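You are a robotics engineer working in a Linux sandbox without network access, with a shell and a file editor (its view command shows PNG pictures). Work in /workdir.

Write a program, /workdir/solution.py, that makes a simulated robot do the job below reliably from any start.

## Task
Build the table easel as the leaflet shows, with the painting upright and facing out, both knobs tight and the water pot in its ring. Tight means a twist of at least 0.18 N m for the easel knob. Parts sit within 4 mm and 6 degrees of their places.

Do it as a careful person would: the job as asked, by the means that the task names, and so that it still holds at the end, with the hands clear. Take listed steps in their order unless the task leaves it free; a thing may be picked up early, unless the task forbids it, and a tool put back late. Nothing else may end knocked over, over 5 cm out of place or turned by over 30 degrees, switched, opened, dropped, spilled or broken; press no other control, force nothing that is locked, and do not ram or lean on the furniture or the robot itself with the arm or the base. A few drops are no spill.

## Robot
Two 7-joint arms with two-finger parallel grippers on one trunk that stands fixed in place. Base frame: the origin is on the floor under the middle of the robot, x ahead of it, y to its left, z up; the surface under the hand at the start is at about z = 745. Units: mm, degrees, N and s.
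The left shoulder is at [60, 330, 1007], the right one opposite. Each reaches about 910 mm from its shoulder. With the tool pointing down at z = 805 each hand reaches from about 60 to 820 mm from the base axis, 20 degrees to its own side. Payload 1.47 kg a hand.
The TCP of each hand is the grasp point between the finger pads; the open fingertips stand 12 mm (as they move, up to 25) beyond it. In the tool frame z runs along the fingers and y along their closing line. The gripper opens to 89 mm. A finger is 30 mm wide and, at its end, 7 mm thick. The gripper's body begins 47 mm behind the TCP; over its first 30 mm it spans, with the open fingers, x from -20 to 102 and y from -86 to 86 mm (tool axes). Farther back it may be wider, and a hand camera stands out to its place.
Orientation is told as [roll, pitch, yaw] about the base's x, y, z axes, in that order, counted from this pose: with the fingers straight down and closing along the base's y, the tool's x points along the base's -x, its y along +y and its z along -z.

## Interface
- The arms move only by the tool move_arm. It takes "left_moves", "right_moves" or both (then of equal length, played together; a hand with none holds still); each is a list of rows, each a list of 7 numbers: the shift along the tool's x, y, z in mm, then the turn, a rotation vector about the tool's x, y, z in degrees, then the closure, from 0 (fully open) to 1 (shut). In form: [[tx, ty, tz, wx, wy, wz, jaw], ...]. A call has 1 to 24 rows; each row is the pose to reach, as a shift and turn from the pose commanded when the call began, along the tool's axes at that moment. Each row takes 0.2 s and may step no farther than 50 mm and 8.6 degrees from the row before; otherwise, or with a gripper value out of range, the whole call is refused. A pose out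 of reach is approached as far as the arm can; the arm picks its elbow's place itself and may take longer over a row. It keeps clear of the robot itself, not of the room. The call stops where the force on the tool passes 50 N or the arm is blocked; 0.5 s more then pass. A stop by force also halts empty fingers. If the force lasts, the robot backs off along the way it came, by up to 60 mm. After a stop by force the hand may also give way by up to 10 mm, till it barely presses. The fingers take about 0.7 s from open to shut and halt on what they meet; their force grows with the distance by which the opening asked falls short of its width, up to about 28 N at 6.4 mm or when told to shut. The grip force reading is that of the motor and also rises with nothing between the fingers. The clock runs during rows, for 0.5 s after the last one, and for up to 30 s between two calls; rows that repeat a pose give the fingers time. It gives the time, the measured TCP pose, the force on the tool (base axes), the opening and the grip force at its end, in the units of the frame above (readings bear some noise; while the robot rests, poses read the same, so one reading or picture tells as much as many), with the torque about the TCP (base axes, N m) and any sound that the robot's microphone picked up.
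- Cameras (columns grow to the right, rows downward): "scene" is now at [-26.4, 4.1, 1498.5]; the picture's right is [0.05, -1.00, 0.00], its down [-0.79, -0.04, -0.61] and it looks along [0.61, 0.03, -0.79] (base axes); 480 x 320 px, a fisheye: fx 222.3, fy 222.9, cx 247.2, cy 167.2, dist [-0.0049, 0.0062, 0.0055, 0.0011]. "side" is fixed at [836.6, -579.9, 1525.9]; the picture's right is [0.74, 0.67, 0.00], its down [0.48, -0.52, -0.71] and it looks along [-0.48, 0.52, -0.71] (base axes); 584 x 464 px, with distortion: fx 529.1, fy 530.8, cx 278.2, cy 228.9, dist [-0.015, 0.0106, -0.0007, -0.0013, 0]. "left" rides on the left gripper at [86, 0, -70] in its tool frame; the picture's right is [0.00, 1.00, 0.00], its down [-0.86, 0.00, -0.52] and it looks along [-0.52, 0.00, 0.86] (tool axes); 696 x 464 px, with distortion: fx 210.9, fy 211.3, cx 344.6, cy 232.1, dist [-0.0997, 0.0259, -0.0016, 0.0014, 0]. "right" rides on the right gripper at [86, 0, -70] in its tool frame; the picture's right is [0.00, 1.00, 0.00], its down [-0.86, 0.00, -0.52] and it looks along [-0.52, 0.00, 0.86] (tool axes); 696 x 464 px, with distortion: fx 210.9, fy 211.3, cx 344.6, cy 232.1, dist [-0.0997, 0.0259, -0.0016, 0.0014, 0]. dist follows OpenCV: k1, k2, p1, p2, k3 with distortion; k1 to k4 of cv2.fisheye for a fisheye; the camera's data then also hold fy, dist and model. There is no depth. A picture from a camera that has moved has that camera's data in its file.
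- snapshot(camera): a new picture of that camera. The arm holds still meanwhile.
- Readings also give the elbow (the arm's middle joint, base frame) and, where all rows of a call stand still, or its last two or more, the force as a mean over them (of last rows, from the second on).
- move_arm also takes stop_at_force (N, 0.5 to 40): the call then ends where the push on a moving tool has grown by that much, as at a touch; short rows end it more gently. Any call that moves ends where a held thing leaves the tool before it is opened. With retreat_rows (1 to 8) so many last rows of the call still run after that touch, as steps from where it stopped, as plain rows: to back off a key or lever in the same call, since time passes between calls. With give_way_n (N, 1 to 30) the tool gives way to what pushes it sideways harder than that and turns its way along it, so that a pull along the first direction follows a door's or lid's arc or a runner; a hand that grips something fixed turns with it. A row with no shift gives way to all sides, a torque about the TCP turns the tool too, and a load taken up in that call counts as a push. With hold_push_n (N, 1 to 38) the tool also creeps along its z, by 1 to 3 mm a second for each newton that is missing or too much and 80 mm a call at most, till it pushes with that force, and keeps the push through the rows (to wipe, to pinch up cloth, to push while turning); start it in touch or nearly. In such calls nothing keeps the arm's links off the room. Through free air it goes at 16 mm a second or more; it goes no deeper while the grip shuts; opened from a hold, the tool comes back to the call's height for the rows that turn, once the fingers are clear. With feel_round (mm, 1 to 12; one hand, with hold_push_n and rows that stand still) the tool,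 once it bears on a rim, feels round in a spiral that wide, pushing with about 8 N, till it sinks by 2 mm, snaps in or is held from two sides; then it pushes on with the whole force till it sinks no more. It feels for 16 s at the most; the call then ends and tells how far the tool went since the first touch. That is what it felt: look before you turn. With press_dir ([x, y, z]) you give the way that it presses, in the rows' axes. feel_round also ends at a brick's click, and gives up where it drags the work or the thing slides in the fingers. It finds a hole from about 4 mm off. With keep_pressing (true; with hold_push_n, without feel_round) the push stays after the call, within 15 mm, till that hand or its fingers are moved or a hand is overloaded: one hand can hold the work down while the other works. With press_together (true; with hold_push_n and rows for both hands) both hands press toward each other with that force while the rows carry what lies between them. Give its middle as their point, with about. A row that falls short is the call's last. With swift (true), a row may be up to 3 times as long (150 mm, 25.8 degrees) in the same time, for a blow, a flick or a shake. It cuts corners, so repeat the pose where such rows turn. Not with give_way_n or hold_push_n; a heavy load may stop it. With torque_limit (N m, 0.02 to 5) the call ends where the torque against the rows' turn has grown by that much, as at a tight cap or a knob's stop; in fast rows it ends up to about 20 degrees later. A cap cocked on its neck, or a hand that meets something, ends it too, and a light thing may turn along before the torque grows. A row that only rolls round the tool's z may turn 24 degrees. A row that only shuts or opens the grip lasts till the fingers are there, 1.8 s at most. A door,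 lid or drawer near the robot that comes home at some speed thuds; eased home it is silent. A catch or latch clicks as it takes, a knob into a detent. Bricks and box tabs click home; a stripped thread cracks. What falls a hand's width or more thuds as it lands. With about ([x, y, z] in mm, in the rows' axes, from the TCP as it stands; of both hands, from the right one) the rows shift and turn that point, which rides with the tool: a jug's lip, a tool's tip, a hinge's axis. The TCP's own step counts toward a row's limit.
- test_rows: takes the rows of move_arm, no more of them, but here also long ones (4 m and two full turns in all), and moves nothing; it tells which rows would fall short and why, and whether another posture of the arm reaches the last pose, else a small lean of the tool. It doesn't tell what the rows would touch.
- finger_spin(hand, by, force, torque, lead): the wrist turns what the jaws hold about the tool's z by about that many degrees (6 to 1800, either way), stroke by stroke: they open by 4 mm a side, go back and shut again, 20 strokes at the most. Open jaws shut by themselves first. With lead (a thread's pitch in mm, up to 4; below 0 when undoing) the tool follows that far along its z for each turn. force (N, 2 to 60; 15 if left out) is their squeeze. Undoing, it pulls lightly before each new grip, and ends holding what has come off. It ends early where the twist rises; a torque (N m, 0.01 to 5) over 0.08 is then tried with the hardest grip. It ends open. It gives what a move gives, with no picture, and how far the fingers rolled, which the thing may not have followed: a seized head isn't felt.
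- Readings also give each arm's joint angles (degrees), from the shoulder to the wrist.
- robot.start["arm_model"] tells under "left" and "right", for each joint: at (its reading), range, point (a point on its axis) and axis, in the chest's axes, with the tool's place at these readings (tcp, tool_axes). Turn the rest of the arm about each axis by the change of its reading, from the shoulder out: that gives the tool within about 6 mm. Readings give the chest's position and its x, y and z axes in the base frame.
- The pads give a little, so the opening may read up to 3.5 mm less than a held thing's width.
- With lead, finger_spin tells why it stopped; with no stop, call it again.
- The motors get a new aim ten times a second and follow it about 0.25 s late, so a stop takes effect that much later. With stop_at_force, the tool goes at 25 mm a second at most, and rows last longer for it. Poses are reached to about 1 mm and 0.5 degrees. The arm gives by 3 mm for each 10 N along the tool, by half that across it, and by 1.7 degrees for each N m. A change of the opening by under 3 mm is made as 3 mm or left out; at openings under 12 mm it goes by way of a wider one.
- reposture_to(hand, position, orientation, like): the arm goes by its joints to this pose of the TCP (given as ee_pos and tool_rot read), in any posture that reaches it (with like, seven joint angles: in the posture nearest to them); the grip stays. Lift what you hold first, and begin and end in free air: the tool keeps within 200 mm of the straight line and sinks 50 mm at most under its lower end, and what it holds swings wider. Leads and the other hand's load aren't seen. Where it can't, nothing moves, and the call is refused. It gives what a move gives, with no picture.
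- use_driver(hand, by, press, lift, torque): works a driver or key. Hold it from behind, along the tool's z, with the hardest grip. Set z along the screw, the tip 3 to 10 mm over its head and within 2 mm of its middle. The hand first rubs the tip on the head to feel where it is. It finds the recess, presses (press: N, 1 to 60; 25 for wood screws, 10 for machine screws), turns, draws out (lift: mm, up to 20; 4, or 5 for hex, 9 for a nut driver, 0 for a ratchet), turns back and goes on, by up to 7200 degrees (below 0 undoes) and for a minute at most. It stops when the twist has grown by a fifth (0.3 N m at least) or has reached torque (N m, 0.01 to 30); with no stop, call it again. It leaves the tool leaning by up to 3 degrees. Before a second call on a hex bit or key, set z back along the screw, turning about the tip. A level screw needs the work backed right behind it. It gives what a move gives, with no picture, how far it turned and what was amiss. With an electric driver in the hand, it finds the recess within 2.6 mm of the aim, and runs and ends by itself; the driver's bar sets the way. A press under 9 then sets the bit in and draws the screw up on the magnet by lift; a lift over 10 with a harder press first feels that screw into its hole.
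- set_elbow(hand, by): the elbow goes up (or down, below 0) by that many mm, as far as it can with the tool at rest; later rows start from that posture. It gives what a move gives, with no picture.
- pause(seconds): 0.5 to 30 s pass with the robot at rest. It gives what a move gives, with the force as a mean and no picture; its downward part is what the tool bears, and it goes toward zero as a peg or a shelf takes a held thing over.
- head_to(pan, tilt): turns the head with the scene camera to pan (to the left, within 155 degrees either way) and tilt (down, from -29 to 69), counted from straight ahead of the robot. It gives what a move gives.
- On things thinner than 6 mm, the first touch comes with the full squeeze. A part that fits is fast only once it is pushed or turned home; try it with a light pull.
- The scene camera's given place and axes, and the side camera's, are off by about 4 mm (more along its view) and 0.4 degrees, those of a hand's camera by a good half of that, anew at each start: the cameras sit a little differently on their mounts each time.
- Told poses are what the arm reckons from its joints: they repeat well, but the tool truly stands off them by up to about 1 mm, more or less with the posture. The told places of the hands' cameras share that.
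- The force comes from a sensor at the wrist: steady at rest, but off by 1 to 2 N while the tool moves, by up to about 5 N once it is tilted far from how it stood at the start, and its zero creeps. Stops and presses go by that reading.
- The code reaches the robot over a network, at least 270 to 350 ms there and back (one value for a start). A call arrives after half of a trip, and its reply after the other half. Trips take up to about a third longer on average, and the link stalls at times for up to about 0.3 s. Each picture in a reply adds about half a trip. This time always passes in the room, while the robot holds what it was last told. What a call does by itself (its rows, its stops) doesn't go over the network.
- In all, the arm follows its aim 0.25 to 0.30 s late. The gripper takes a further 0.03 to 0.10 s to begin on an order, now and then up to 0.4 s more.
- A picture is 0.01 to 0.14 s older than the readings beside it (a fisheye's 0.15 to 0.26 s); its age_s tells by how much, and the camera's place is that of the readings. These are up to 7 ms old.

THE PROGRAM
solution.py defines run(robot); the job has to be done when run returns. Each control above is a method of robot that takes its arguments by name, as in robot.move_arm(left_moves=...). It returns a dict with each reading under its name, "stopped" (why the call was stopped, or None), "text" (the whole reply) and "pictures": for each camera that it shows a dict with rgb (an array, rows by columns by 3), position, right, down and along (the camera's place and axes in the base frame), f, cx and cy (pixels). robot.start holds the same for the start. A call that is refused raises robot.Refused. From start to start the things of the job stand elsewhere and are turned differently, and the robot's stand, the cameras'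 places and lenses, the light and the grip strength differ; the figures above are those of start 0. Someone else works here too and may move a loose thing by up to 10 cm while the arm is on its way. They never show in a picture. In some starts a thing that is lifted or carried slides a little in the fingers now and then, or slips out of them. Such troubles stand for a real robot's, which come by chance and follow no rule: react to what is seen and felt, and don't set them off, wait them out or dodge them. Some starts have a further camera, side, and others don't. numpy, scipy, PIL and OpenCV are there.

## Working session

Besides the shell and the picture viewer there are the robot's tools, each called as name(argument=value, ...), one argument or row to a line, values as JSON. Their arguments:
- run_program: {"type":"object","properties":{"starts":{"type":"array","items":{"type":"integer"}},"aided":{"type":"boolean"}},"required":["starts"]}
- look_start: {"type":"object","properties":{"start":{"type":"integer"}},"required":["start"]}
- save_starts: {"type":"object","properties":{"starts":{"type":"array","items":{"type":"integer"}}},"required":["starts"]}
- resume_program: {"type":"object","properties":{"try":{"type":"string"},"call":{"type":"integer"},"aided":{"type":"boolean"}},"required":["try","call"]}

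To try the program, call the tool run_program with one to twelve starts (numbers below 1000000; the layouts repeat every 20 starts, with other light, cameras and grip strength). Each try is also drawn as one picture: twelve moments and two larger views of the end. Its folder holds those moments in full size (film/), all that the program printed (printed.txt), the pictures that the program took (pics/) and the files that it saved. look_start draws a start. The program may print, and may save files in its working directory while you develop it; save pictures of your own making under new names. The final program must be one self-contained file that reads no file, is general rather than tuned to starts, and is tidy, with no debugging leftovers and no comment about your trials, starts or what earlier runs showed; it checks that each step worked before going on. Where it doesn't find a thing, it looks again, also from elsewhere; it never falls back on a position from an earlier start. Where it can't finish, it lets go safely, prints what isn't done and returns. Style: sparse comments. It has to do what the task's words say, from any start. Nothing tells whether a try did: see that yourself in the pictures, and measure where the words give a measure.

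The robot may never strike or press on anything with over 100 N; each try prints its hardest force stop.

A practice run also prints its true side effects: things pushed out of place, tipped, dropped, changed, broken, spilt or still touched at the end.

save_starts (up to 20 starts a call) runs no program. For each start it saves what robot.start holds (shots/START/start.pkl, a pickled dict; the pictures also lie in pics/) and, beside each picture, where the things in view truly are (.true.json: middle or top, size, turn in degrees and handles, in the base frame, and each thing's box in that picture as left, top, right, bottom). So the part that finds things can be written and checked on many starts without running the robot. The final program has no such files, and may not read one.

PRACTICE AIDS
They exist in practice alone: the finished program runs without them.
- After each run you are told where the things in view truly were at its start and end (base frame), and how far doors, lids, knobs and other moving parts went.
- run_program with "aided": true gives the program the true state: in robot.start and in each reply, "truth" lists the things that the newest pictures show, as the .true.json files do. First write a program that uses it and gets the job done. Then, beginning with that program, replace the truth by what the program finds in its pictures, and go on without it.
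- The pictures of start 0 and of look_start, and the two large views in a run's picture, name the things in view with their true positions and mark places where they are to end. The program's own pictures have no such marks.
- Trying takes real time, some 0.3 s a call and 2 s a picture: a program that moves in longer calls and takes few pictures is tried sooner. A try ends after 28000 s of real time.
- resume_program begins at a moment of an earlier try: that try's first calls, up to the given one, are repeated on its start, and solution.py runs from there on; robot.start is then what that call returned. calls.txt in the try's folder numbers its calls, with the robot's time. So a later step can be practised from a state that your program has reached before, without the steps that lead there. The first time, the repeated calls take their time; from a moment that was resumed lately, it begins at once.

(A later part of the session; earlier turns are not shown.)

```bash
cd /workdir/dev/src; cat f_arm.py g_bench.py
```

```text
# ---------------------------------------------------------------- the arms

OPEN, UPPER_ARM, FOREARM, WRIST_OFFSET, HAND_LENGTH = 88.8, 297.7, 351.2, 76.0, 247.0
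SLIDING = slack([3, 0.3, 3], [0.3, 2, 0.3])
IDLE_HAND = Obstacle([box(-60, 120, -80, 80, -300, 25)])
SHOULDER = Obstacle([box(-100, 100, -70, 70, -260, 110), box(-70, 70, -100, 100, -260, 110)])


class Mishap(Exception):
    """A step went wrong and may be tried again."""


class Defeat(Exception):
    """A step can't be done."""


def reach_of_tips(width):
    return np.sqrt(55 ** 2 - (width / 2 - 8.9) ** 2) - 30


def hand_shape(width):
    """What the hand hides from its camera."""
    tip, half = reach_of_tips(width), width / 2
    return Obstacle([box(-16, 16, s * half, s * (half + 14), tip - 40, tip) for s in SIDES]
                    + [box(-14, 14, s * 0.85 * half, s * (half + 46), -70, tip - 38) for s in SIDES]
                    + [box(-20, 32, -54, 54, -150, -42)])


def hand_balls(width):
    """Balls (x, y, z, radius) that cover the gripper, its camera and the wrist."""
    tip, half = reach_of_tips(width), width / 2
    side = np.array([(x, half + 3.5, tip - 3.5, 3.5) for x in (-12, -4, 4, 12)]
                    + [(x, half + 6.5, tip - z, 7) for x in (-8.5, 0, 8.5) for z in (14, 24, 34)]
                    + [(0, half + 11, tip - 46, 15), (0, half + 26, tip - 61, 17), (5, 29, -70, 27), (0, 18, -110, 38)])
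    return np.r_[side, side * [1, -1, 1, 1], [(5, 0, -70, 27), (-39, 0, -91, 24), (92, 0, -79, 26), (60, 0, -105, 22),
                                              (0, 0, -150, 45), (0, 0, -195, 55), (0, 0, -250, 58)]]


def load_balls(kind, hold):
    cells = apply(hold, lattice([kind.bounds], 16))
    return np.c_[cells, np.full(len(cells), 9.0)]


class Arm:
    """aim is the commanded pose, load the thing in the fingers and hold its pose in the tool's axes."""

    def __init__(self, robot, hand):
        self.robot, self.hand, self.reply = robot, hand, robot.start
        model = robot.start["arm_model"][hand]
        self.shoulder = robot.start["chest position"] + np.array(model["point"][0]) @ robot.start["chest axes"]
        self.side, self.sense = np.sign(self.shoulder[1]), np.sign(np.dot(model["axis"][6], model["tool_axes"][2]))
        self.mount, self.aim, self.opening = [np.eye(4)], self.pose, OPEN
        self.aside = tool_pose([250, self.side * 530, TABLE + 315], 180)
        self.load = self.hold = self.sighting = None

    def read(self, name):
        return np.array(self.reply[f"{self.hand}_{name}"], float)

    @property
    def pose(self):
        roll, pitch, yaw = self.read("tool_rot")
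        return flat(self.read("ee_pos"), yaw) @ turn(EY, pitch) @ turn(EX, roll) @ DOWN

    @property
    def roll(self):
        return self.sense * self.read("joint angles")[6]

    @property
    def wound_up(self):
        """Whether the elbow has swung so far that the first joint is near its end."""
        return abs(self.read("joint angles")[0]) > 140

    def bearing(self, point):
        return heading(point - self.shoulder)

    def posture(self, poses):
        """With the elbow up: points on the forearm, the last joint's roll, and how near the arm is to its limits."""
        x, z = poses[:, :3, 0], poses[:, :3, 2]
        flange = poses[:, :3, 3] - HAND_LENGTH * z - self.shoulder
        forearm = unit(flange * [1, 1, 0])
        for _ in range(4):
            out = across(forearm, z)
            wrist = flange - WRIST_OFFSET * out
            span, line = length(wrist), unit(wrist)
            up = across(EZ, line)
            dip = np.arccos(np.clip((FOREARM ** 2 + span ** 2 - UPPER_ARM ** 2) / (2 * FOREARM * span), -1, 1))[:, None]
            forearm = np.cos(dip + 0.22) * line - np.sin(dip + 0.22) * up
        to_elbow = FOREARM * (np.sin(dip) * up - np.cos(dip) * line)
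        links = self.shoulder + wrist[:, None] + np.linspace(0, 0.6, 4)[:, None] * to_elbow[:, None]
        roll = np.degrees(np.arctan2(dot(np.cross(out, x), z), dot(out, x)))
        limits = np.c_[ramp(span, 585, 644), ramp(span, 230, 100), ramp(dot(forearm, z), 0.85, 0.99),
                       ramp(dot(across(z, forearm), across(up, forearm)), -0.4, 0.3), ramp(np.abs(roll), 110, 160)]
        return links, roll, limits

    def call(self, control, **arguments):
        try:
            self.reply = control(**arguments)
        except self.robot.Refused as refusal:
            raise Mishap(f"a move of the {self.hand} arm was refused") from refusal

    def raise_elbow(self):
        if abs(self.read("joint angles")[2]) > 20:
            with contextlib.suppress(Mishap):
                self.call(self.robot.set_elbow, hand=self.hand, by=300)

    def play(self, poses, **limits):
        """Runs through the poses, a row each. Tells whether it was stopped on the way."""
        for first in range(0, len(poses), 24):
            start, batch = self.aim, poses[first:first + 24]
            steps = [inverse(start) @ pose for pose in batch]
            rows = np.array([[*step[:3, 3], *turn_vector(step), 1 - self.opening / OPEN] for step in steps])
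            self.call(self.robot.move_arm, **{self.hand + "_moves": rows.tolist()}, **limits)
            self.aim, stopped = batch[-1], self.reply["stopped"]
            if stopped and "row's line" in stopped:
                way = (self.aim - start)[:3, 3]
                self.aim = blend(start, self.aim, (self.pose - start)[:3, 3] @ way / (way @ way + 1e-6))
            if distance(self.aim, self.pose) > 6 or angle_between(self.aim, self.pose) > 4:
                self.aim, stopped = self.pose, True
            elif stopped and "row's line" not in stopped:
                self.aim = self.pose
            if self.load:
                self.check_grip()
            if stopped:
                return True
        return False

    def check_grip(self):
        """An upright that slides down in the fingers may be caught by its stud."""
        load, width = self.load, self.read("width")
        if width < 3:
            self.load, pose = None, self.pose @ self.hold
            load.pose, load.fallen = raised(pose, TABLE + 8 - load.kind.lowest(pose)), True
            raise Mishap(f"the {load.kind.name} slipped out of the fingers")
        drop = 221 - apply(inverse(self.hold), reach_of_tips(width) * EZ)[2]
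        if load.kind is UPRIGHT and width < 12 and drop > 20:
            self.hold, self.sighting = self.hold @ shift(z=-drop), (self.sighting[0] @ shift(z=-drop), self.sighting[1])
            raise Mishap("the upright has slid in the fingers")

    def go(self, *goals, step=40.0, **limits):
        poses = [self.aim]
        for goal in goals:
            start = poses[-1]
            count = int(max(distance(start, goal) / step, angle_between(start, goal) / 8)) + 1
            poses += [blend(start, goal, (i + 1) / count) for i in range(count)]
        return self.play(poses[1:], **limits)

    def put(self, *goals, **limits):
        """Takes the load through these poses."""
        return self.go(*[goal @ inverse(self.hold) for goal in goals], **limits)

    def feel(self, goal, force=2.5, step=2.0):
        """Takes the load toward the goal till it touches. Tells how far above the goal it ends."""
        self.put(goal, step=step, stop_at_force=force)
        return (self.pose @ self.hold - goal)[2, 3]

    def spin(self, by, step, sink=0.0, **limits):
        """Sinks along the tool's z, then rolls round it."""
        start = self.aim @ shift(z=sink)
        return self.play([start @ turn(EZ, angle) for angle in np.linspace(0, by, int(abs(by) / step) + 2)], **limits)

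    def grip(self, opening):
        if opening and self.load:
            self.load.pose, self.load = self.pose @ self.hold, None
        self.opening = min(opening, OPEN)
        self.play([self.aim])

    def let_go(self, opening, *retreat):
        self.grip(opening)
        self.go(*retreat, step=20)

    def take(self, thing, hold, others):
        """Notes where and how clearly the thing shows in the fingers before it is lifted."""
        view = self.look()
        others = others + [view.blockers.pop()[:2]]
        pose = fit(thing.kind, self.pose @ hold, [view], SLIDING, (5, 3, 1.5), others)
        self.load, self.hold, thing.fallen, thing.failed_grasps = thing, hold, False, []
        self.sighting = inverse(view.pose) @ pose, agreement(thing.kind, pose, [view], others)[0]

    def look(self, reply=None):
        view = View((reply or self.robot.snapshot(camera=self.hand))["pictures"][self.hand], self.mount)
        hand = hand_shape(self.read("width")), self.pose
        if self.load:
            self.follow_load(view, [hand])
            view.blockers.append((self.load.kind, self.load.pose, 2.5))
        view.blockers.append((*hand, 2.5))
        return view

    def follow_load(self, view, hand):
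        """If the load no longer shows where it did when it was taken, finds how it has slid in the fingers."""
        kind, before, clearness = self.load.kind, view.pose @ self.sighting[0], self.sighting[1]

        def share(pose):
            return agreement(kind, pose, [view], hand)[0]

        near, far = (0.82, (0, 6, 12), (0,), 1, 0.8), (0.5, range(0, 60, 7), (0, -6, 6, -12, 12, -20, 20), 2, 0.6)
        for doubt, drops, pivots, freedom, enough in (near, far):
            if share(before) < doubt * clearness:
                starts = [about(self.pose[:3, 3], turn(self.pose[:3, 1], pivot)) @ raised(before, -drop)
                          for drop in drops for pivot in pivots]
                starts = [fit(kind, start, [view], 1.7 * SLIDING, (12, 7), hand) for start in starts]
                slid = best_fit(kind, [before] + starts, [view], hand, freedom * SLIDING).pose
                if share(slid) > max(enough * clearness, share(before) + 0.1):
                    self.hold = self.hold @ inverse(before) @ slid
                    self.sighting = inverse(view.pose) @ slid, clearness
                    break
        self.load.pose = self.pose @ self.hold


# ---------------------------------------------------------------- the table and the ways across it

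KIT = {BASE: 1, UPRIGHT: 2, PAINTING: 1, LEDGE: 1, CLAMP: 1, RAIL: 1, POT: 1, RISER: 2, KNOB: 2}
LEAST_MERIT = {PAINTING: 0.16, POT: 0.22, UPRIGHT: 0.33, BASE: 0.35, RAIL: 0.38}
AREA, OVERHEAD, STUD_TIP = ((150, -620), (860, 580)), TABLE + 300, 243.5
STATIONS = {"left": ((390, 330), (520, 370), (580, 60), (320, 110)),
            "right": ((300, -340), (600, -350), (540, -130), (360, -70))}
UNSEEN = Obstacle([box(190, 1100, -900, 900, 0, 265)])


class Bench:
    """What is known of the things on the table: parts of the kit, boards, and fixtures to keep clear of."""

    def __init__(self, robot):
        self.arms = [Arm(robot, hand) for hand in HANDS]
        self.first_views = [arm.look(robot.start) for arm in self.arms]
        self.parts, self.boards, self.fixtures = [], [], [Thing(UNSEEN, shift(z=TABLE))]
        self.spots, self.refuted = [], []
        self.station_shifts, self.chance, self.wary_drives = itertools.cycle((0, 45, -45)), np.random.default_rng(0), 0

    def loose(self, kind):
        return [part for part in self.parts if part.kind is kind and part.seat is None]

    def built_in(self, *kinds):
        return [part for part in self.parts if part.seat is not None and part.kind in (kinds or KIT)]

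    def standing(self, *besides):
        return [part for part in self.parts if part not in besides and all(part is not arm.load for arm in self.arms)]

    @property
    def base(self):
        if not self.loose(BASE):
            raise Mishap("the base is not to be seen")
        return self.loose(BASE)[0]

    def move_base(self, pose):
        self.base.pose = pose
        for part in self.built_in():
            part.pose = pose @ part.seat

    def gaps(self, arm, poses, balls, ignored=None):
        """For each pose, how far each ball of the hand and forearm is from anything else; and the balls' radii."""
        links = arm.posture(poses)[0]
        centres = np.concatenate([balls[:, :3] @ poses[:, :3, :3].mT + poses[:, None, :3, 3], links], 1).reshape(-1, 3)
        sizes = np.r_[balls[:, 3], np.full(links.shape[1], 55.0)]
        radii = np.tile(sizes, len(poses))
        gaps = np.minimum(centres[:, 2] - radii - TABLE - 18 * (radii > 20), 50)
        idle = self.arms[arm is self.arms[0]]
        others = [Thing(IDLE_HAND, idle.aside)] + [Thing(SHOULDER, shift(*each.shoulder)) for each in self.arms]
        for thing in self.standing(ignored) + self.boards + self.fixtures + others:
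            local = apply(inverse(thing.pose), centres)
            near = gap_to(thing.kind.bounds[None], local) - radii < gaps
            gaps[near] = np.minimum(gaps[near], gap_to(thing.kind.hull, local[near]) - radii[near])
        return gaps.reshape(len(poses), -1), sizes

    def awkwardness(self, arm, poses, balls, ignored=None):
        """For each pose, 0 where it is easy, a few where it is tight, and over 100 where it can't be taken."""
        listed = np.reshape(poses, (-1, 4, 4))
        limits, (gaps, radii) = arm.posture(listed)[2], self.gaps(arm, listed, balls, ignored)
        tight = ramp(gaps, 2 + 0.8 * radii, -2).max(1)
        cost = (2 * (limits ** 2).sum(1) + 5 * tight ** 2 + 8 * ramp(gaps.min(1), 1, -2)
                + 100 * (np.maximum(limits.max(1), tight) >= 1))
        return cost.reshape(np.shape(poses)[:-2])

    @staticmethod
    def cover(arm):
        if arm.load:
            return np.r_[hand_balls(arm.read("width")), load_balls(arm.load.kind, arm.hold)]
        return hand_balls(arm.opening)

    @staticmethod
    def routes(arm, goal):
        """Ways to the goal, plain ones ahead of winding ones. The hand turns the way that its last joint allows."""
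        start, end = (np.r_[pose[:3, 3], lean_and_yaw(pose)] for pose in (arm.aim, goal))
        spin = arm.roll - arm.posture(goal[None])[1][0] + arm.bearing(end[:3]) - arm.bearing(start[:3])
        end[6] = start[6] + spin + wrap(end[6] - start[6] - spin)
        straight, low = np.array([start, start, (start + end) / 2, end, end]), max(start[2], end[2])
        heights = [low] + [z for z in TABLE + np.arange(120, 420, 35) if z > low + 10]
        plain = [straight]
        for z, detour in itertools.product(heights, np.r_[np.zeros((1, 3)), circle(90, 0, 6), circle(190, 0, 6)]):
            plain.append(straight.copy())
            plain[-1][1:4, 2] = z
            plain[-1][2, :3] += detour
        chance, winding = np.random.default_rng(0), np.tile(straight, (300, 1, 1))
        winding[:, 1:4, :2] += chance.normal(0, [[45], [130], [45]], (300, 3, 2))
        winding[:, 1:4, 2] += chance.uniform(0, 200, (300, 3))
        winding[:, 1:4, 3:6] *= chance.uniform(-0.5, 1, (300, 3, 1))
        for corners in sorted(plain, key=lambda way: length(np.diff(way[:, :3], axis=0)).sum()) + list(winding):
            steps = []
            for a, b in zip(corners, corners[1:]):
                count = int(np.ceil(max(length((b - a)[:3]) / 35, length((b - a)[3:]) / 6.5) - 0.01))
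                steps += list(np.linspace(a, b, count + 1)[1:])
            yield np.array([placed(turn(step[3:6]) @ turn(EZ, step[6]) @ DOWN, step[:3]) for step in steps[:-1] + [end]])

    def route(self, arm, goal):
        balls, best, best_margin = self.cover(arm), None, -99
        ends = np.array([arm.aim, goal])
        at_ends = self.gaps(arm, ends, balls)[0].min(1)
        for poses in self.routes(arm, goal):
            if arm.posture(poses)[2][:, :2].max() < 1:
                gaps = self.gaps(arm, poses, balls)[0].min(1)
                wanted = (at_ends - 2 + 0.15 * length(poses[:, None, :3, 3] - ends[:, :3, 3])).min(1)
                margin = (gaps - np.minimum(wanted, 18)).min()
                if margin >= 0:
                    return poses
                if margin > best_margin and (gaps > np.minimum(wanted, 4)).all():
                    best, best_margin = poses, margin
        if best is None:
            raise Mishap(f"there is no free way for the {arm.hand} hand")
        return best

    def sidestep(self, arm):
        """Feels its way to an easier pose nearby."""
        steps = self.chance.normal([0, 0, 30], [40, 40, 15], (12, 3))
        ways = np.array([[shift(*share * step) @ arm.aim for share in (0.4, 0.7, 1)] for step in steps])
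        arm.go(ways[self.awkwardness(arm, ways, self.cover(arm)).sum(1).argmin(), -1], step=5, stop_at_force=4)

    def drive(self, arm, goal):
        """Takes the hand to the goal. For a while after a bump it goes slowly and by feel."""
        for last in (False, False, True):
            self.wary_drives -= 1
            stopped = arm.play(self.route(arm, goal), **{"stop_at_force": 6} if self.wary_drives > 0 else {})
            if not stopped:
                break
            if length(arm.read("wrist_force")) > 9 or "force" in str(arm.reply["stopped"]):
                self.wary_drives = 6
                arm.go(raised(arm.aim, 40), step=5, stop_at_force=8)
                self.sidestep(arm)
                arm.look()
                raise Mishap(f"the {arm.hand} hand met something on its way")
            self.sidestep(arm)
            if last:
                raise Mishap(f"the {arm.hand} hand is held up on its way")
        astray = distance(arm.aim, arm.pose) > 1.5 or angle_between(arm.aim, arm.pose) > 0.8
        arm.aim = blend(arm.aim, arm.pose, 1 if astray else 0.25)

    def park(self, arm):
        if distance(arm.aim, arm.aside) > 10:
            self.drive(arm, arm.aside)
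            arm.raise_elbow()

    def travel(self, arm, goal):
        self.park(self.arms[arm is self.arms[0]])
        for _ in range(2):
            if arm.wound_up:
                self.park(arm)
            self.drive(arm, goal)
            if not arm.wound_up:
                break

    def look_from(self, arm, poses, count):
        """Views from the first of the poses that can be taken, if need be from higher up."""
        choices = np.array([[raised(pose, height) for height in (0, 30, 70, 120, 170)] for pose in poses])
        costs = self.awkwardness(arm, choices, self.cover(arm)) + 0.4 * np.arange(5)
        views = []
        for i in np.argsort(np.maximum(costs.min(1), 2), kind="stable")[:count]:
            if costs[i].min() < 100:
                self.travel(arm, choices[i, costs[i].argmin()])
                if not arm.opening and not arm.load:
                    arm.grip(OPEN)
                views.append(arm.look())
        return views or [arm.look()]

    def overview(self):
        """Views of the whole table, each time from other places."""
        views, offset = [], next(self.station_shifts)
        for arm in self.arms:
            stations = [tool_pose([x - offset, y + arm.side * offset, OVERHEAD], 180) for x, y in STATIONS[arm.hand]]
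            views += self.look_from(arm, stations, len(stations))
        return views

    def take_stock(self, chart, kinds, fallen=False):
        """Finds what is missing of these kinds. What a close look has refuted counts for less."""
        for kind in kinds:
            self.parts = [part for part in self.parts if part.merit or part not in self.loose(kind)]
            missing = KIT[kind] - sum(part.kind is kind for part in self.parts)
            refuted = [thing for thing in self.refuted if thing.kind is kind]
            found = chart.find(kind, missing + len(refuted), self.parts, fallen)
            self.parts += sorted(found, key=lambda thing: -thing.merit * (1.5 + has_room(thing, refuted)))[:missing]

    def survey(self):
        for arm in self.arms:
            self.park(arm)
        views = self.overview()
        self.parts = []
        self.take_stock(Chart(views, *AREA), (BASE, UPRIGHT, PAINTING))
        self.fixtures = find_leaflet(self.first_views + views)
        for arm in reversed(self.arms):
            self.calibrate(arm)
        chart = Chart(views, *AREA)
        self.boards = [Thing(BOARD, flat([*board.middle[:2], TABLE], yaw_of(board.pose)))
                       for board in chart.find(BOARD, 2, [])]
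        self.parts = [self.base]
        self.take_stock(chart, (UPRIGHT, PAINTING))
        self.parts += [Thing(SLOT, painting.pose) for painting in self.loose(PAINTING)]
        for a, b in itertools.combinations([upright.middle for upright in self.loose(UPRIGHT)], 2):
            self.parts.append(Thing(HOLDER, flat([*(a + b)[:2] / 2, TABLE + 8], heading(a - b))))
        self.take_stock(chart, list(KIT)[3:])
        self.fixtures += chart.cloth()
        self.spots = [spot for spot in chart.bare_spots()
                      if all(gap_to(BOARD.hull, apply(inverse(board.pose), [spot])) > 45 for board in self.boards)]
        self.spots += [apply(board.pose, [x, y, 8]) for board in self.boards for x in range(-80, 81, 40) for y in (-62, 62)]
        return True

    def calibrate(self, arm):
        """Finds how the camera sits on its mount, from views of the base all round."""
        base, stations = self.base, []
        for roll, pitch in ((0, -12), (120, 0), (55, 18), (-55, 18), (-120, 0)):
            yaw = arm.bearing(base.middle) + 180 + roll
            stations.append(tool_pose(base.middle, yaw, pitch) @ shift(0, 0, -150))
        views = self.look_from(arm, stations, len(stations))
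        marks = lattice([BASE.bounds], 80)

        def misses(change, seen):
            found = [apply(view.told @ twist(change[:6]) @ pose, marks) for view, pose in zip(views, seen)]
            return np.r_[np.ravel(found - apply(base.pose @ twist(change[6:]), marks)) / 0.5, change[:6] / slack(2.5, 0.3)]

        for _ in range(2):
            seen = [inverse(view.pose) @ fit(BASE, base.pose, [view]) for view in views]
            change = least_squares(misses, np.zeros(12), loss="soft_l1", x_scale="jac", args=(seen,)).x
            arm.mount[0], pose = twist(change[:6]), base.pose @ twist(change[6:])
            base.pose = flat(pose[:3, 3], yaw_of(pose))

    def locate(self, arm, thing, yaw):
        """Looks closely for the thing round about its last place. Gives the views."""
        kind, middle = thing.kind, thing.middle
        above = tool_pose(middle + 165 * EZ, yaw)
        offsets = (0, 50), (-30, -50), (60, 0), (-70, 0), (50, 90), (50, -90), (-70, 90), (-70, -90)
        offsets = apply(turn(EZ, 50 * max(thing.tries - 1, 0)), np.c_[offsets, np.zeros(8)])
        views = self.look_from(arm, [above @ shift(*offset) for offset in offsets], 2 + thing.fallen)
        known = self.standing(thing) if kind is not BASE else self.standing(thing, *self.built_in())
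        best, least, reach = polish(thing, views, outlines(known)), LEAST_MERIT.get(kind, 0.44), 150 + kind.radius
        best.merit *= has_room(best, [other for other in known if other.kind is kind])
        for fallen, enough in ((False, 1 if kind.fold == ROUND else SURE), (True, least + 0.05 + 0.2 * thing.fallen)):
            if best.merit < enough:
                chart = Chart(views, middle[:2] - reach, middle[:2] + reach)
                chart.top[:] = 1
                found = [polish(other, views, outlines(known)) for other in chart.find(kind, 1, known, fallen)]
                best = max([best] + [other for other in found if has_room(other, known)], key=lambda other: other.merit)
        thing.merit = best.merit * (best.merit > least)
        if not thing.merit:
            self.refuted.append(Thing(kind, thing.pose))
            raise Mishap(f"the {kind.name} is no longer where it was")
        thing.settle(best.pose)
        return views

    def check_base(self, arm, views):
        """Brings the base's pose up to date. Tells whether it still stood where it was."""
        base, others = self.base, outlines(self.standing(self.base))
        pose = fit(BASE, base.pose, views, slack([5, 5, 0.2], [0.05, 0.05, 3]), others=others)
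        share, shown = agreement(BASE, pose, views, others)
        last_share, last_shown = agreement(BASE, pose, views[-1:], others)
        stayed = (share > 0.3 or shown < 20) and (last_share > 0.25 or last_shown < 30)
        if stayed:
            base.pose = blend(base.pose, pose, ramp(shown, 30, 120))
        else:
            self.locate(arm, base, lean_and_yaw(arm.aim)[3])
        self.move_base(base.pose)
        return stayed

    def check_studs(self, views):
        """The uprights have play in their sockets: finds how they lean."""
        for upright in self.built_in(UPRIGHT):
            foot, others = upright.seat[:3, 3], outlines(self.standing(upright))
            offsets = sorted(lattice([square(0, 0, 13, 0, 0)], 0.52), key=length)
            if agreement(STUD, upright.pose, views, others)[1] < 20:
                continue
            pose = sweep(STUD, [self.base.pose @ shift(*foot + offset) for offset in offsets], views, others)
            pose = fit(STUD, pose, views, slack([1, 1, 0.3], [0.01, 0.01, 2]), (1.5, 1.5), others)
            tip = apply(inverse(self.base.pose) @ pose, [0, 0, 237.5])
            upright.seat = placed(aligning(EZ, unit(tip - foot)), foot)
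        self.move_base(self.base.pose)
```

```bash
cd /workdir/dev/src; cat h_handling.py i_steps.py
```

```text
# ---------------------------------------------------------------- picking up and setting down

Grasp = collections.namedtuple("Grasp", "pose width opening cost")


def grasps(width, places, pitches, margins=(20, 11)):
    """Grasps across a part's y. A place is x, y and the height down to which the fingers reach."""
    found = []
    for (i, (x, y, z)), pitch, yaw, (j, margin) in itertools.product(enumerate(places), pitches, (0, 180),
                                                                     enumerate(margins)):
        height = z + 15 * (np.cos(np.radians(pitch)) + abs(np.sin(np.radians(pitch))))
        pose = tool_pose([x, y, height], yaw, pitch) @ shift(z=15 - reach_of_tips(width))
        found.append(Grasp(pose, width, width + margin, 1.2 * i + 0.8 * j + abs(pitch) / 25))
    return found


def rolling_grasps(kind, quarters):
    width = np.ptp(kind.bounds[:, 1])
    return [Grasp(tool_pose(kind.middle, 0, 90 * quarters + pitch) @ shift(z=5 - reach_of_tips(width)),
                  width, width + margin, abs(pitch) / 25 + (margin < 20))
            for pitch in (0, -15, 15) for margin in (20, 11)]


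def side_grasps(width, heights):
    """Grasps for a post that lies on the table."""
    return [Grasp(tool_pose([0, 0, z], 0, pitch) @ turn(EZ, yaw) @ shift(z=beyond - reach_of_tips(width)),
                  width, width + 20, 4.0)
            for z in heights for pitch, beyond in ((50, -5), (65, -1), (80, 3)) for yaw in (0, 180)]


def lying(kind, face):
    return shift(*-apply(FACES[face], kind.middle)[:2], -kind.lowest(FACES[face])) @ FACES[face]


def best_face(kind, tool, width):
    """Of the faces on which a hand can set the thing down, the one that leaves the least to do; and how much that is."""
    balls, choices = hand_balls(width), []
    for face, rolls in enumerate((1, 0, 9, 0, 0, 0) if kind is UPRIGHT else (0, 1, 2, 1, 2, 2)):
        pose = lying(kind, face) @ tool
        too_low = (apply(pose, balls[:, :3])[:, 2] < balls[:, 3] + np.where(balls[:, 3] > 20, 22, -4)).any()
        choices.append((20 * too_low + (1 if kind.radius < SMALL else rolls) + (1 + pose[2, 2]) / 4, face))
    return min(choices)


@functools.cache
def spare_grasps(kind, face):
    """Grasps all over a thing that lies on that face, to shift it or to turn it over."""
    found, cells = [], lattice(kind.hull, 2)
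    for yaw in range(0, 360, 90):
        frame = turn(EZ, yaw) @ lying(kind, face)
        points = apply(frame, cells)
        low, high = points.min(0) - 1, points.max(0) + 1
        places = lattice([box(low[0], high[0], 0, 0, 0, high[2])], 27) if high[1] - low[1] < 60 else []
        for place, pitch in itertools.product(places, range(-75, 76, 15)):
            beyond = min(7, (place[2] - 1.5 - 15 * abs(np.sin(np.radians(pitch)))) / np.cos(np.radians(pitch)))
            tips = tool_pose(place, 0, pitch) @ shift(z=beyond)
            x, y, z = apply(inverse(tips), points).T
            held = y[(np.abs(x) < 14) & (np.abs(z + 17) < 15)]
            if beyond < -3 or not len(held) or np.ptp(held) < 7:
                continue
            width = np.ptp(held) + 2
            tool = inverse(frame) @ tips @ shift(0, (held.min() + held.max()) / 2, -reach_of_tips(width))
            balls = hand_balls(width + 20)
            if (gap_to(kind.hull, apply(tool, balls[:, :3])) > balls[:, 3] + 3).all():
                cost = 8 * best_face(kind, tool, width)[0] + length(place - (low + high) / 2) / 25 + abs(pitch) / 40
                found += [Grasp(tool, width, width + margin, cost + extra) for margin, extra in ((20, 0), (10, 1))]
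    return sorted(found, key=lambda grasp: grasp.cost)


FACES = [turn(EY, -90 * quarters) for quarters in range(4)] + [turn(EX, 90), turn(EX, -90)]
PITCHES = (0, -12, 12, -25, 25)
GRASPS = {UPRIGHT: grasps(15, [(0, 0, 180)], PITCHES, (26,)) + side_grasps(15, (150, 110, 185)),
          RISER: grasps(32, [(0, 0, 5), (0, 0, 12), (9, 0, 5)], PITCHES),
          LEDGE: grasps(56, [(0, -10, 4), (0, -10, 10)], PITCHES),
          PAINTING: grasps(13, [(0, 0, 86)], PITCHES, (26,)),
          CLAMP: grasps(26, [(0, 0, 20)], PITCHES),
          RAIL: grasps(24, [(0, 0, -3), (0, 0, 2)], PITCHES),
          KNOB: grasps(28, [(0, 0, 6), (0, 0, 11)], (0,)),
          POT: grasps(34, [(0, 0, 18)], (0, -15, 15, -25, 25, 35))}


class Handler(Bench):
    def pick_costs(self, arm, thing, grasp):
        """How awkward the grasp is for each of the thing's like turns."""
        tools = [thing.pose @ alike @ grasp.pose for alike in thing.kind.alike]
        ways = [[tool @ shift(z=-back) for back in (0, 12, 30, 65)] + [raised(tool, 45)] for tool in tools]
        lean = np.array([1 + tool[2, 2] for tool in tools])
        failures = np.array([sum(angle_between(tool, other) < 20 for other in thing.failed_grasps) for tool in tools])
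        return self.awkwardness(arm, ways, hand_balls(grasp.opening), thing).max(1) + 4 * lean + 2 * failures

    def place_costs(self, arm, thing, grasp, step):
        """For each of the thing's like turns, how awkward the step is, and how far above its seat the hand ends."""
        way = np.array([self.base.pose @ shift(*offset) @ step.seat for offset in step.way])
        tools = way @ np.array(thing.kind.alike)[:, None] @ grasp.pose
        costs = np.maximum.accumulate(self.awkwardness(arm, tools, hand_balls(grasp.width + 12), thing), axis=1)
        costs = costs + np.where(step.way[:, 2] > step.slide, 1000, 0.025 * step.way[:, 2])
        return costs.min(1), step.way[costs.argmin(1), 2]

    def choose(self, thing, choices, step=None):
        """The easiest way to take the thing: its cost, the arm, the grasp and the thing's like turn."""
        best = np.inf, self.arms[0], GRASPS[thing.kind][0], np.eye(4)
        for grasp, arm in itertools.product(sorted(choices, key=lambda grasp: grasp.cost), self.arms):
            if grasp.cost < best[0]:
                costs = self.pick_costs(arm, thing, grasp) + grasp.cost + ramp(arm.side * thing.middle[1], 0, -200)
                if step and costs.min() < min(best[0], 100):
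                    costs = costs + self.place_costs(arm, thing, grasp, step)[0].min()
                if costs.min() < best[0]:
                    best = costs.min(), arm, grasp, thing.kind.alike[costs.argmin()]
        return best

    def plan(self, thing, step):
        """How to take the thing, and whether that lets the step follow at once."""
        thing.pose = max(thing.pose @ thing.kind.alike, key=lambda pose: pose[2, 0])
        kind, face = thing.kind, int(np.argmax([turned[2, :3] @ thing.pose[2, :3] for turned in FACES]))
        direct = self.choose(thing, GRASPS[kind] if face == 0 or kind is UPRIGHT else [], step)
        if direct[0] < 100 and len(thing.failed_grasps) < 2:
            return *direct, True
        rolling = rolling_grasps(kind, face) if face and kind.radius < SMALL else []
        spare = self.choose(thing, rolling + spare_grasps(kind, face))
        return (*direct, True) if direct[0] < 100 <= spare[0] else (*spare, False)

    def inspect(self, thing, step):
        """Looks closely at the thing with the hand that is likely to take it."""
        for _ in range(2):
            middle, (_, arm, grasp, alike, _) = thing.middle, self.plan(thing, step)
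            views = self.locate(arm, thing, lean_and_yaw(thing.pose @ alike @ grasp.pose)[3])
            if length(thing.middle - middle) < 50:
                break
        return views

    def fetch(self, thing, step, views):
        """Picks the thing up for the step, or lays it where it can be picked up for it."""
        kind, others = thing.kind, outlines(self.standing(thing))
        cost, arm, grasp, alike, ready = self.plan(thing, step)
        if cost >= 100:
            raise Mishap(f"no hand can get at the {kind.name}")
        thing.pose, arm.opening = thing.pose @ alike, grasp.opening
        self.travel(arm, thing.pose @ grasp.pose @ shift(z=-65))
        views = views + [arm.look()]
        thing.settle(fit(kind, thing.pose, views, slack(3, 3), (4, 2.5, 1.5), others))
        if likeness(kind, thing.pose, views[-1:], others)[0] < 0.4 * thing.merit:
            raise Mishap(f"the {kind.name} has moved")
        tool = thing.pose @ grasp.pose
        arm.go(tool @ shift(z=-55))
        arm.go(tool, step=5, stop_at_force=5)
        if distance(arm.pose, tool) < 4:
            arm.grip(0)
        if abs(arm.read("width") + 0.5 - grasp.width) > 3.5:
            arm.let_go(grasp.opening, arm.aim @ shift(z=-65))
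            thing.failed_grasps.append(tool)
            raise Mishap(f"the fingers missed the {kind.name}")
        arm.take(thing, inverse(grasp.pose @ shift(*(inverse(tool) @ arm.pose)[:3, 3] * [1, 0, 1])), others)
        self.lift(arm)
        if not ready:
            self.lay_ready(arm)

    def lift(self, arm):
        """Lifts the load clear of what is round it. If it slides instead, it is put back."""
        kind, start, hold, width = arm.load.kind, arm.aim, arm.hold, arm.read("width")
        lifts = np.array([raised(start, height + 0.4 * kind.radius) for height in range(35, 200, 20)])
        arm.go(lifts[np.argmax(self.gaps(arm, lifts, self.cover(arm))[0].min(1) > 0)], step=12)
        arm.look()
        if abs(arm.read("width") - width) > 3 or distance(hold, arm.hold) > 20:
            arm.go(start, step=3, stop_at_force=2.5)
            arm.load.fallen = True
            arm.let_go(width + 20, arm.aim @ shift(z=-50))
            raise Mishap(f"the {kind.name} slid in the fingers")

    def free_spot(self, arm, face, sweep):
        """A frame with room for the load on that face and for the hand in these poses; if it can be, for the next grasp."""
        rest, cover, hand = lying(arm.load.kind, face), self.cover(arm), hand_balls(min(arm.read("width") + 30, OPEN))
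        tool, regrasp = rest @ inverse(arm.hold), raised(rest @ spare_grasps(arm.load.kind, face)[0].pose, 6)
        best, least = None, 100
        for spot in self.spots:
            far = length(spot[:2] - [430, 0]) / 250 + length((spot - arm.load.middle)[:2]) / 400
            if far < least:
                frames = np.array([[flat(spot, yaw)] for yaw in range(0, 360, 30)])
                costs = (self.awkwardness(arm, frames @ [raised(tool, 12), raised(tool, 50)], cover).max(1) + far
                         + self.awkwardness(arm, frames @ [raised(pose, 6) for pose in (tool, *sweep)], hand).max(1)
                         + np.min([self.awkwardness(any_arm, frames[:, 0] @ regrasp, hand) for any_arm in self.arms],
                                  axis=0, initial=6))
                if costs.min() < least:
                    best, least = frames[costs.argmin(), 0], costs.min()
        if best is None:
            raise Mishap(f"there is no room to lay the {arm.load.kind.name} down")
        return best

    def lay_ready(self, arm):
        """Lays the load on a free spot. A small thing that lies wrong is there rolled upright between the fingertips."""
        thing, kind, width = arm.load, arm.load.kind, arm.read("width")
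        face = best_face(kind, inverse(arm.hold), width)[1]
        rolls = face if kind.radius < SMALL and face < 3 and arm.hold[1, 1] > 0.9 else 0

        def arc(start, end, height):
            return [tool_pose(height * EZ, 0, pitch) @ shift(z=3 - reach_of_tips(width))
                    for pitch in np.linspace(start, end, int(abs(end - start) / 7.5) + 2)]

        def height(face):
            return apply(lying(kind, face), kind.middle)[2]

        clear = max(16, height(0) + 1, height(1) + 1)
        spot = self.free_spot(arm, face, arc(-32, 58, clear)[::3] if rolls else ())
        rest = spot @ lying(kind, face)
        self.travel(arm, raised(rest, 50) @ inverse(arm.hold))
        arm.look()
        arm.feel(raised(rest, 25))
        arm.feel(raised(rest, -12))
        pitch = -np.degrees(np.arcsin(arm.aim[:3, 2] @ spot[:3, 0]))
        for left in range(rolls, 0, -1):
            arm.grip(width + 7)
            arm.go(*spot @ (arc(pitch, -32, clear + 1) + arc(-32, -32, height(left))))
            arm.grip(0)
            arm.go(*spot @ (arc(-32, 58, clear + 10) + arc(58, 58, clear)))
            pitch = 58
        arm.let_go(width + 14, raised(arm.aim @ shift(z=-40), 20))
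        thing.pose = spot @ lying(kind, face - rolls)


# ---------------------------------------------------------------- the leaflet's steps

TRIES, TIGHT, STROKE = 18, 0.18, 155.0


class Step:
    """A part's seat on the base and its way there. It may slide down the last of the way by itself."""

    def __init__(self, kind, place, method, *corners, slide=0.0):
        self.kind, self.seat, self.method, self.slide = kind, shift(*place), method, slide
        corners = np.array((corners or ((0, 0, STUD_TIP + 22 - place[2]),)) + ((0, 0, 0),), float)
        self.way = np.concatenate([np.linspace(a, b, int(length(b - a) / 12) + 2) for a, b in zip(corners, corners[1:])])
        self.over_studs = corners[0, 2] + place[2] > STUD_TIP
        self.part, self.misses = None, 0


def persist(action, *arguments):
    """Repeats an action till it tells that it is done."""
    reason = "the part could not be taken as needed"
    for _ in range(TRIES):
        try:
            if action(*arguments):
                return
        except Mishap as mishap:
            reason = str(mishap)
            print(f"Held up: {reason}.")
    raise Defeat(reason)


class Builder(Handler):
    def steps(self):
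        uprights = [upright.middle for upright in self.loose(UPRIGHT)]
        sides = sorted(SIDES, key=lambda s: -sum(length(apply(self.base.pose, s * SPAN * EX) - p) for p in uprights))
        return ([Step(UPRIGHT, (s * SPAN, SOCKET_Y, 6), self.stand_in_socket, (0, 0, 45)) for s in sides]
                + [Step(RISER, (s * SPAN, SOCKET_Y, 28), self.thread, slide=175) for s in sides]
                + [Step(LEDGE, (0, SOCKET_Y, 50), self.thread, slide=150),
                   Step(PAINTING, (0, SOCKET_Y - 22, 62), self.stand_in_groove, (0, -45, 30), (0, 0, 22)),
                   Step(CLAMP, (0, SOCKET_Y, 173), self.thread),
                   Step(RAIL, (0, SOCKET_Y, 222), self.thread)]
                + [Step(KNOB, (s * SPAN, SOCKET_Y, 232), self.screw_on) for s in sides]
                + [Step(POT, (0, RING_Y, 6), self.set_in_ring, (0, 0, 45))])

    def build(self):
        persist(self.survey)
        for step in self.steps():
            persist(self.attempt, step)

    def attempt(self, step):
        if not any(arm.load for arm in self.arms):
            part = step.part or self.pick_out(step)
            felt_home, step.part, step.misses = step.part, None, 0
            views = self.inspect(part, step)
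            if felt_home and self.accept(part, step):
                return True
            self.fetch(part, step, views)
        return any(self.deliver(arm, step) for arm in self.arms if arm.load)

    def pick_out(self, step):
        lost = [kind for kind in (BASE, step.kind)
                if sum(part.merit > 0 for part in self.loose(kind)) + len(self.built_in(kind)) < KIT[kind]]
        if lost:
            self.take_stock(Chart(self.overview(), *AREA), lost, fallen=True)
            self.move_base(self.base.pose)
        if not self.loose(step.kind):
            raise Mishap(f"no {step.kind.name} is to be seen")
        home = (self.base.pose @ step.seat)[:3, 3]
        part = min(self.loose(step.kind), key=lambda part: (part.tries // 2, length(part.middle - home)))
        part.tries += 1
        return part

    def deliver(self, arm, step):
        part, width = arm.load, arm.read("width")
        costs, heights = self.place_costs(arm, part, Grasp(inverse(arm.hold), width, width, 0), step)
        ill_held = abs(width - GRASPS[part.kind][0].width) > 4 or step.misses >= 2 and part.kind is not PAINTING
        if costs.min() >= 100 or ill_held:
            self.lay_ready(arm)
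            return False
        seat, height = step.seat @ part.kind.alike[costs.argmin()], heights[costs.argmin()]
        ready = self.base.pose @ shift(*step.way[0]) @ seat
        offsets = (-40, 55), (-40, -55), (20, 60), (20, -60), (-90, 50), (-90, -50), (70, 60), (70, -60)
        stations = [ready @ inverse(arm.hold) @ shift(*offset) for offset in offsets]
        views = self.look_from(arm, stations, 1 + step.over_studs)
        self.travel(arm, ready @ inverse(arm.hold))
        views.append(arm.look())
        if not self.check_base(arm, views):
            raise Mishap("the base has moved")
        if abs(arm.read("width") - width) > 3:
            raise Mishap(f"the {part.kind.name} has slid in the fingers")
        if step.over_studs:
            self.check_studs(views)
        top = arm.aim[2, 3] + 30 * (not step.over_studs)
        try:
            step.misses += 1
            step.method(arm, raised(self.base.pose @ seat, height))
            arm.load, step.part = None, part
        finally:
            if not arm.load:
                arm.grip(width + 12)
            arm.go(raised(arm.aim, top - arm.aim[2, 3]), step=15)
        part.pose = self.base.pose @ seat
        return self.confirm(arm, part, step)

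    def confirm(self, arm, part, step):
        """Looks from above and from the front whether the part has stayed on its seat."""
        views, arm.opening = [arm.look()], OPEN
        views += self.look_from(arm, [shift(*self.base.pose[:3, 1] * y) @ arm.aim for y in (-110, -70, 90)], 1)
        self.check_base(arm, views)
        others = outlines(self.standing(part))
        seen = best_fit(part.kind, [self.base.pose @ step.seat], views, others, slack(1.5, 1.5))
        rival = polish(seen, views, others)
        seen = rival if rival.merit > 1.25 * seen.merit else seen
        part.settle(seen.pose)
        if seen.merit < LIKELY or not self.accept(part, step):
            raise Mishap(f"the {part.kind.name} is not seen on its seat")
        return True

    def accept(self, part, step):
        """Counts the part as built in if it is on its seat. Only the painting is free to sit beside it."""
        error = inverse(self.base.pose @ step.seat) @ part.pose
        offset = (apply(error, part.kind.middle) - part.kind.middle) / (3 if part.kind is PAINTING else 7, 6, 6)
        turned = abs(wrap(yaw_of(error), 360 / part.kind.fold))
        if np.abs(offset).max() < 1 and tilt_of(error) < 4.5 + 150 / part.kind.radius and turned < 20:
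            part.seat = step.seat
            self.move_base(self.base.pose)
        return part.seat is not None

    @staticmethod
    def enter(arm, mouth, depth, scatter):
        """Lowers the load through a narrow mouth; where it bears on the rim, lifts it and tries beside."""
        clear = 10
        for offset in np.r_[np.zeros((1, 3)), circle(scatter, 0, 6)[[1, 4, 0, 3, 2, 5]]]:
            aimed = mouth @ shift(*offset)
            arm.put(raised(aimed, clear + 3), raised(aimed, clear))
            left = arm.feel(raised(aimed, -depth))
            if left < 2:
                return
            clear = max(left - depth, 0) + 3
            arm.go(raised(arm.aim, 5))
        raise Mishap(f"the {arm.load.kind.name} does not go in")

    @staticmethod
    def press_home(arm, home, force=4.0):
        """Lowers the load till it bears. That also tells how deep it sits in the fingers."""
        if (arm.pose @ arm.hold - home)[2, 3] > 20:
            arm.feel(raised(home, 10), 6, 5)
        above = arm.feel(raised(home, -18), force) - 18
        if not -16 < above < 9:
            raise Mishap(f"the {arm.load.kind.name} does not come to rest on its seat")
        arm.hold = inverse(arm.pose) @ raised(arm.pose @ arm.hold, -above)

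    def stand_in_socket(self, arm, home):
        """Dips a corner of the foot into the socket, draws it into the socket's corner and rights the upright."""
        mouth = raised(home, 22)

        def leaning(corner, lean, out, up):
            outward = mouth[:3, :3] @ unit(corner)
            return shift(*out * outward + up * EZ) @ about(apply(mouth, corner), turn(np.cross(EZ, outward), lean)) @ mouth

        corners = circle(10.6, 0)[1::2]
        tools = [leaning(corner, 9, 0, 0) @ inverse(arm.hold) for corner in corners]
        corner = corners[self.awkwardness(arm, tools, hand_balls(15)).argmin()]
        at = functools.partial(leaning, corner)
        for doubt in (2.5, 4.5, 6, 4.5):
            arm.put(at(9, -doubt - 1, 18), at(9, -doubt - 1, 12))
            arm.feel(at(9, -doubt - 1, -6), 2)
            up = apply(arm.aim @ arm.hold, corner)[2] - mouth[2, 3]
            arm.put(at(9, 0, up), *[at(lean, doubt, up) for lean in (9, 6, 3, 1, 0)])
            if arm.feel(at(0, doubt - 1.5, up - 6), 3) < 2:
                return self.press_home(arm, raised(home, up + 2))
            arm.go(raised(arm.aim, 12))
        raise Mishap("the upright does not go into its socket")

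    def over_tips(self, kind, home):
        """The pose in which the part's holes meet the tips of the studs, as they lean."""
        tips = np.array([apply(inverse(home) @ upright.pose, [0, 0, 237.5]) for upright in self.built_in(UPRIGHT)])
        if kind.radius < SPAN:
            return home @ shift(*tips[length(tips).argmin()])
        return home @ flat(tips.mean(0) - 5 * (kind is CLAMP) * EZ, wrap(heading(tips[1] - tips[0]), 180))

    def thread(self, arm, home):
        kind = arm.load.kind
        self.enter(arm, self.over_tips(kind, home), 8, 1.5 if kind is RAIL else 4)
        if kind in (CLAMP, RAIL):
            self.press_home(arm, home)
        elif arm.feel(home, 6, 5) > 4:
            raise Mishap(f"the {kind.name} sticks on the upright")

    def stand_in_groove(self, arm, home):
        """Feels the height of the ledge's lip with the painting, then sets it down behind the lip."""
        on_lip = home @ shift(0, -12, 8)
        arm.put(raised(on_lip, 18), step=12)
        self.press_home(arm, on_lip, 2)
        arm.put(raised(on_lip, 17))
        self.enter(arm, raised(home, 9), 7, 2.2)
        self.press_home(arm, home)

    def set_in_ring(self, arm, home):
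        self.enter(arm, raised(home, 14), 9, 1.6)
        self.press_home(arm, home, 3)

    def screw_on(self, arm, home):
        """Feels the rail's height with the knob, sets the knob on its stud and turns it, stroke by stroke."""
        knob, on_rail = arm.load, placed(home, apply(self.built_in(RAIL)[0].pose, [0, 0, 10]))
        arm.put(raised(on_rail, 32), raised(on_rail, 12))
        self.press_home(arm, on_rail, 2.5)
        arm.put(raised(on_rail, 25))
        self.enter(arm, self.over_tips(KNOB, home), 5, 1.5)
        foot = (arm.pose @ arm.hold)[:3, 3]
        start = flat(foot, arm.bearing(foot) + 260) @ GRASPS[KNOB][0].pose
        wanted = TIGHT + 0.045
        for stroke in range(26):
            arm.grip(42)
            back = -80 - arm.roll
            arm.spin(np.clip(back + wrap(turn_vector(inverse(arm.aim) @ start)[2] - back), -170, 170), 22)
            arm.go(start @ shift(z=min(1 + stroke * STROKE / 360, 6)))
            rest = arm.read("moment")[2]
            arm.grip(0)
            if arm.read("width") < 22:
                knob.merit = 0
                raise Mishap("the knob is no longer on its stud")
            if arm.spin(STROKE, 22, 1.0, torque_limit=0.1):
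                if self.tighten(arm, rest) > wanted:
                    return
                wanted = TIGHT + 0.005
        raise Defeat("the knob does not get tight")

    @staticmethod
    def tighten(arm, rest):
        """Turns on by small steps, over which the fingers may slip. Tells the greatest twist that was felt."""
        twists = [arm.read("moment")[2] - rest]
        while max(twists) < TIGHT + 0.065 and len(twists) < 12 and arm.roll < 150:
            arm.spin(4.5, 2)
            twists.append(arm.read("moment")[2] - rest)
        return max(twists)

    def withdraw(self):
        """Sets down what is still held and takes both hands away."""
        for arm in sorted(self.arms, key=lambda arm: -distance(arm.aim, arm.aside)):
            with contextlib.suppress(Mishap):
                if arm.load:
                    self.lay_ready(arm)
            with contextlib.suppress(Mishap):
                if arm.load:
                    height = arm.aim[2, 3] - TABLE
                    arm.go(raised(arm.aim, -height), step=4, stop_at_force=3)
                    arm.let_go(arm.read("width") + 12, placed(arm.aim, [*arm.aim[:2, 3], TABLE + height]))
            try:
                self.park(arm)
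            except Mishap:
                arm.go(raised(arm.aim, max(OVERHEAD - arm.aim[2, 3], 1)), step=5, stop_at_force=4)


def run(robot):
    cv2.setNumThreads(1)
    builder = Builder(robot)
    try:
        builder.build()
        print("The easel is built.")
    except (Defeat, Mishap) as trouble:
        missing = [kind.name for kind in list(KIT)[1:] for _ in range(KIT[kind] - len(builder.built_in(kind)))]
        print(f"Stopped, as {trouble}. Not in place: {', '.join(missing)}.")
    builder.withdraw()
```

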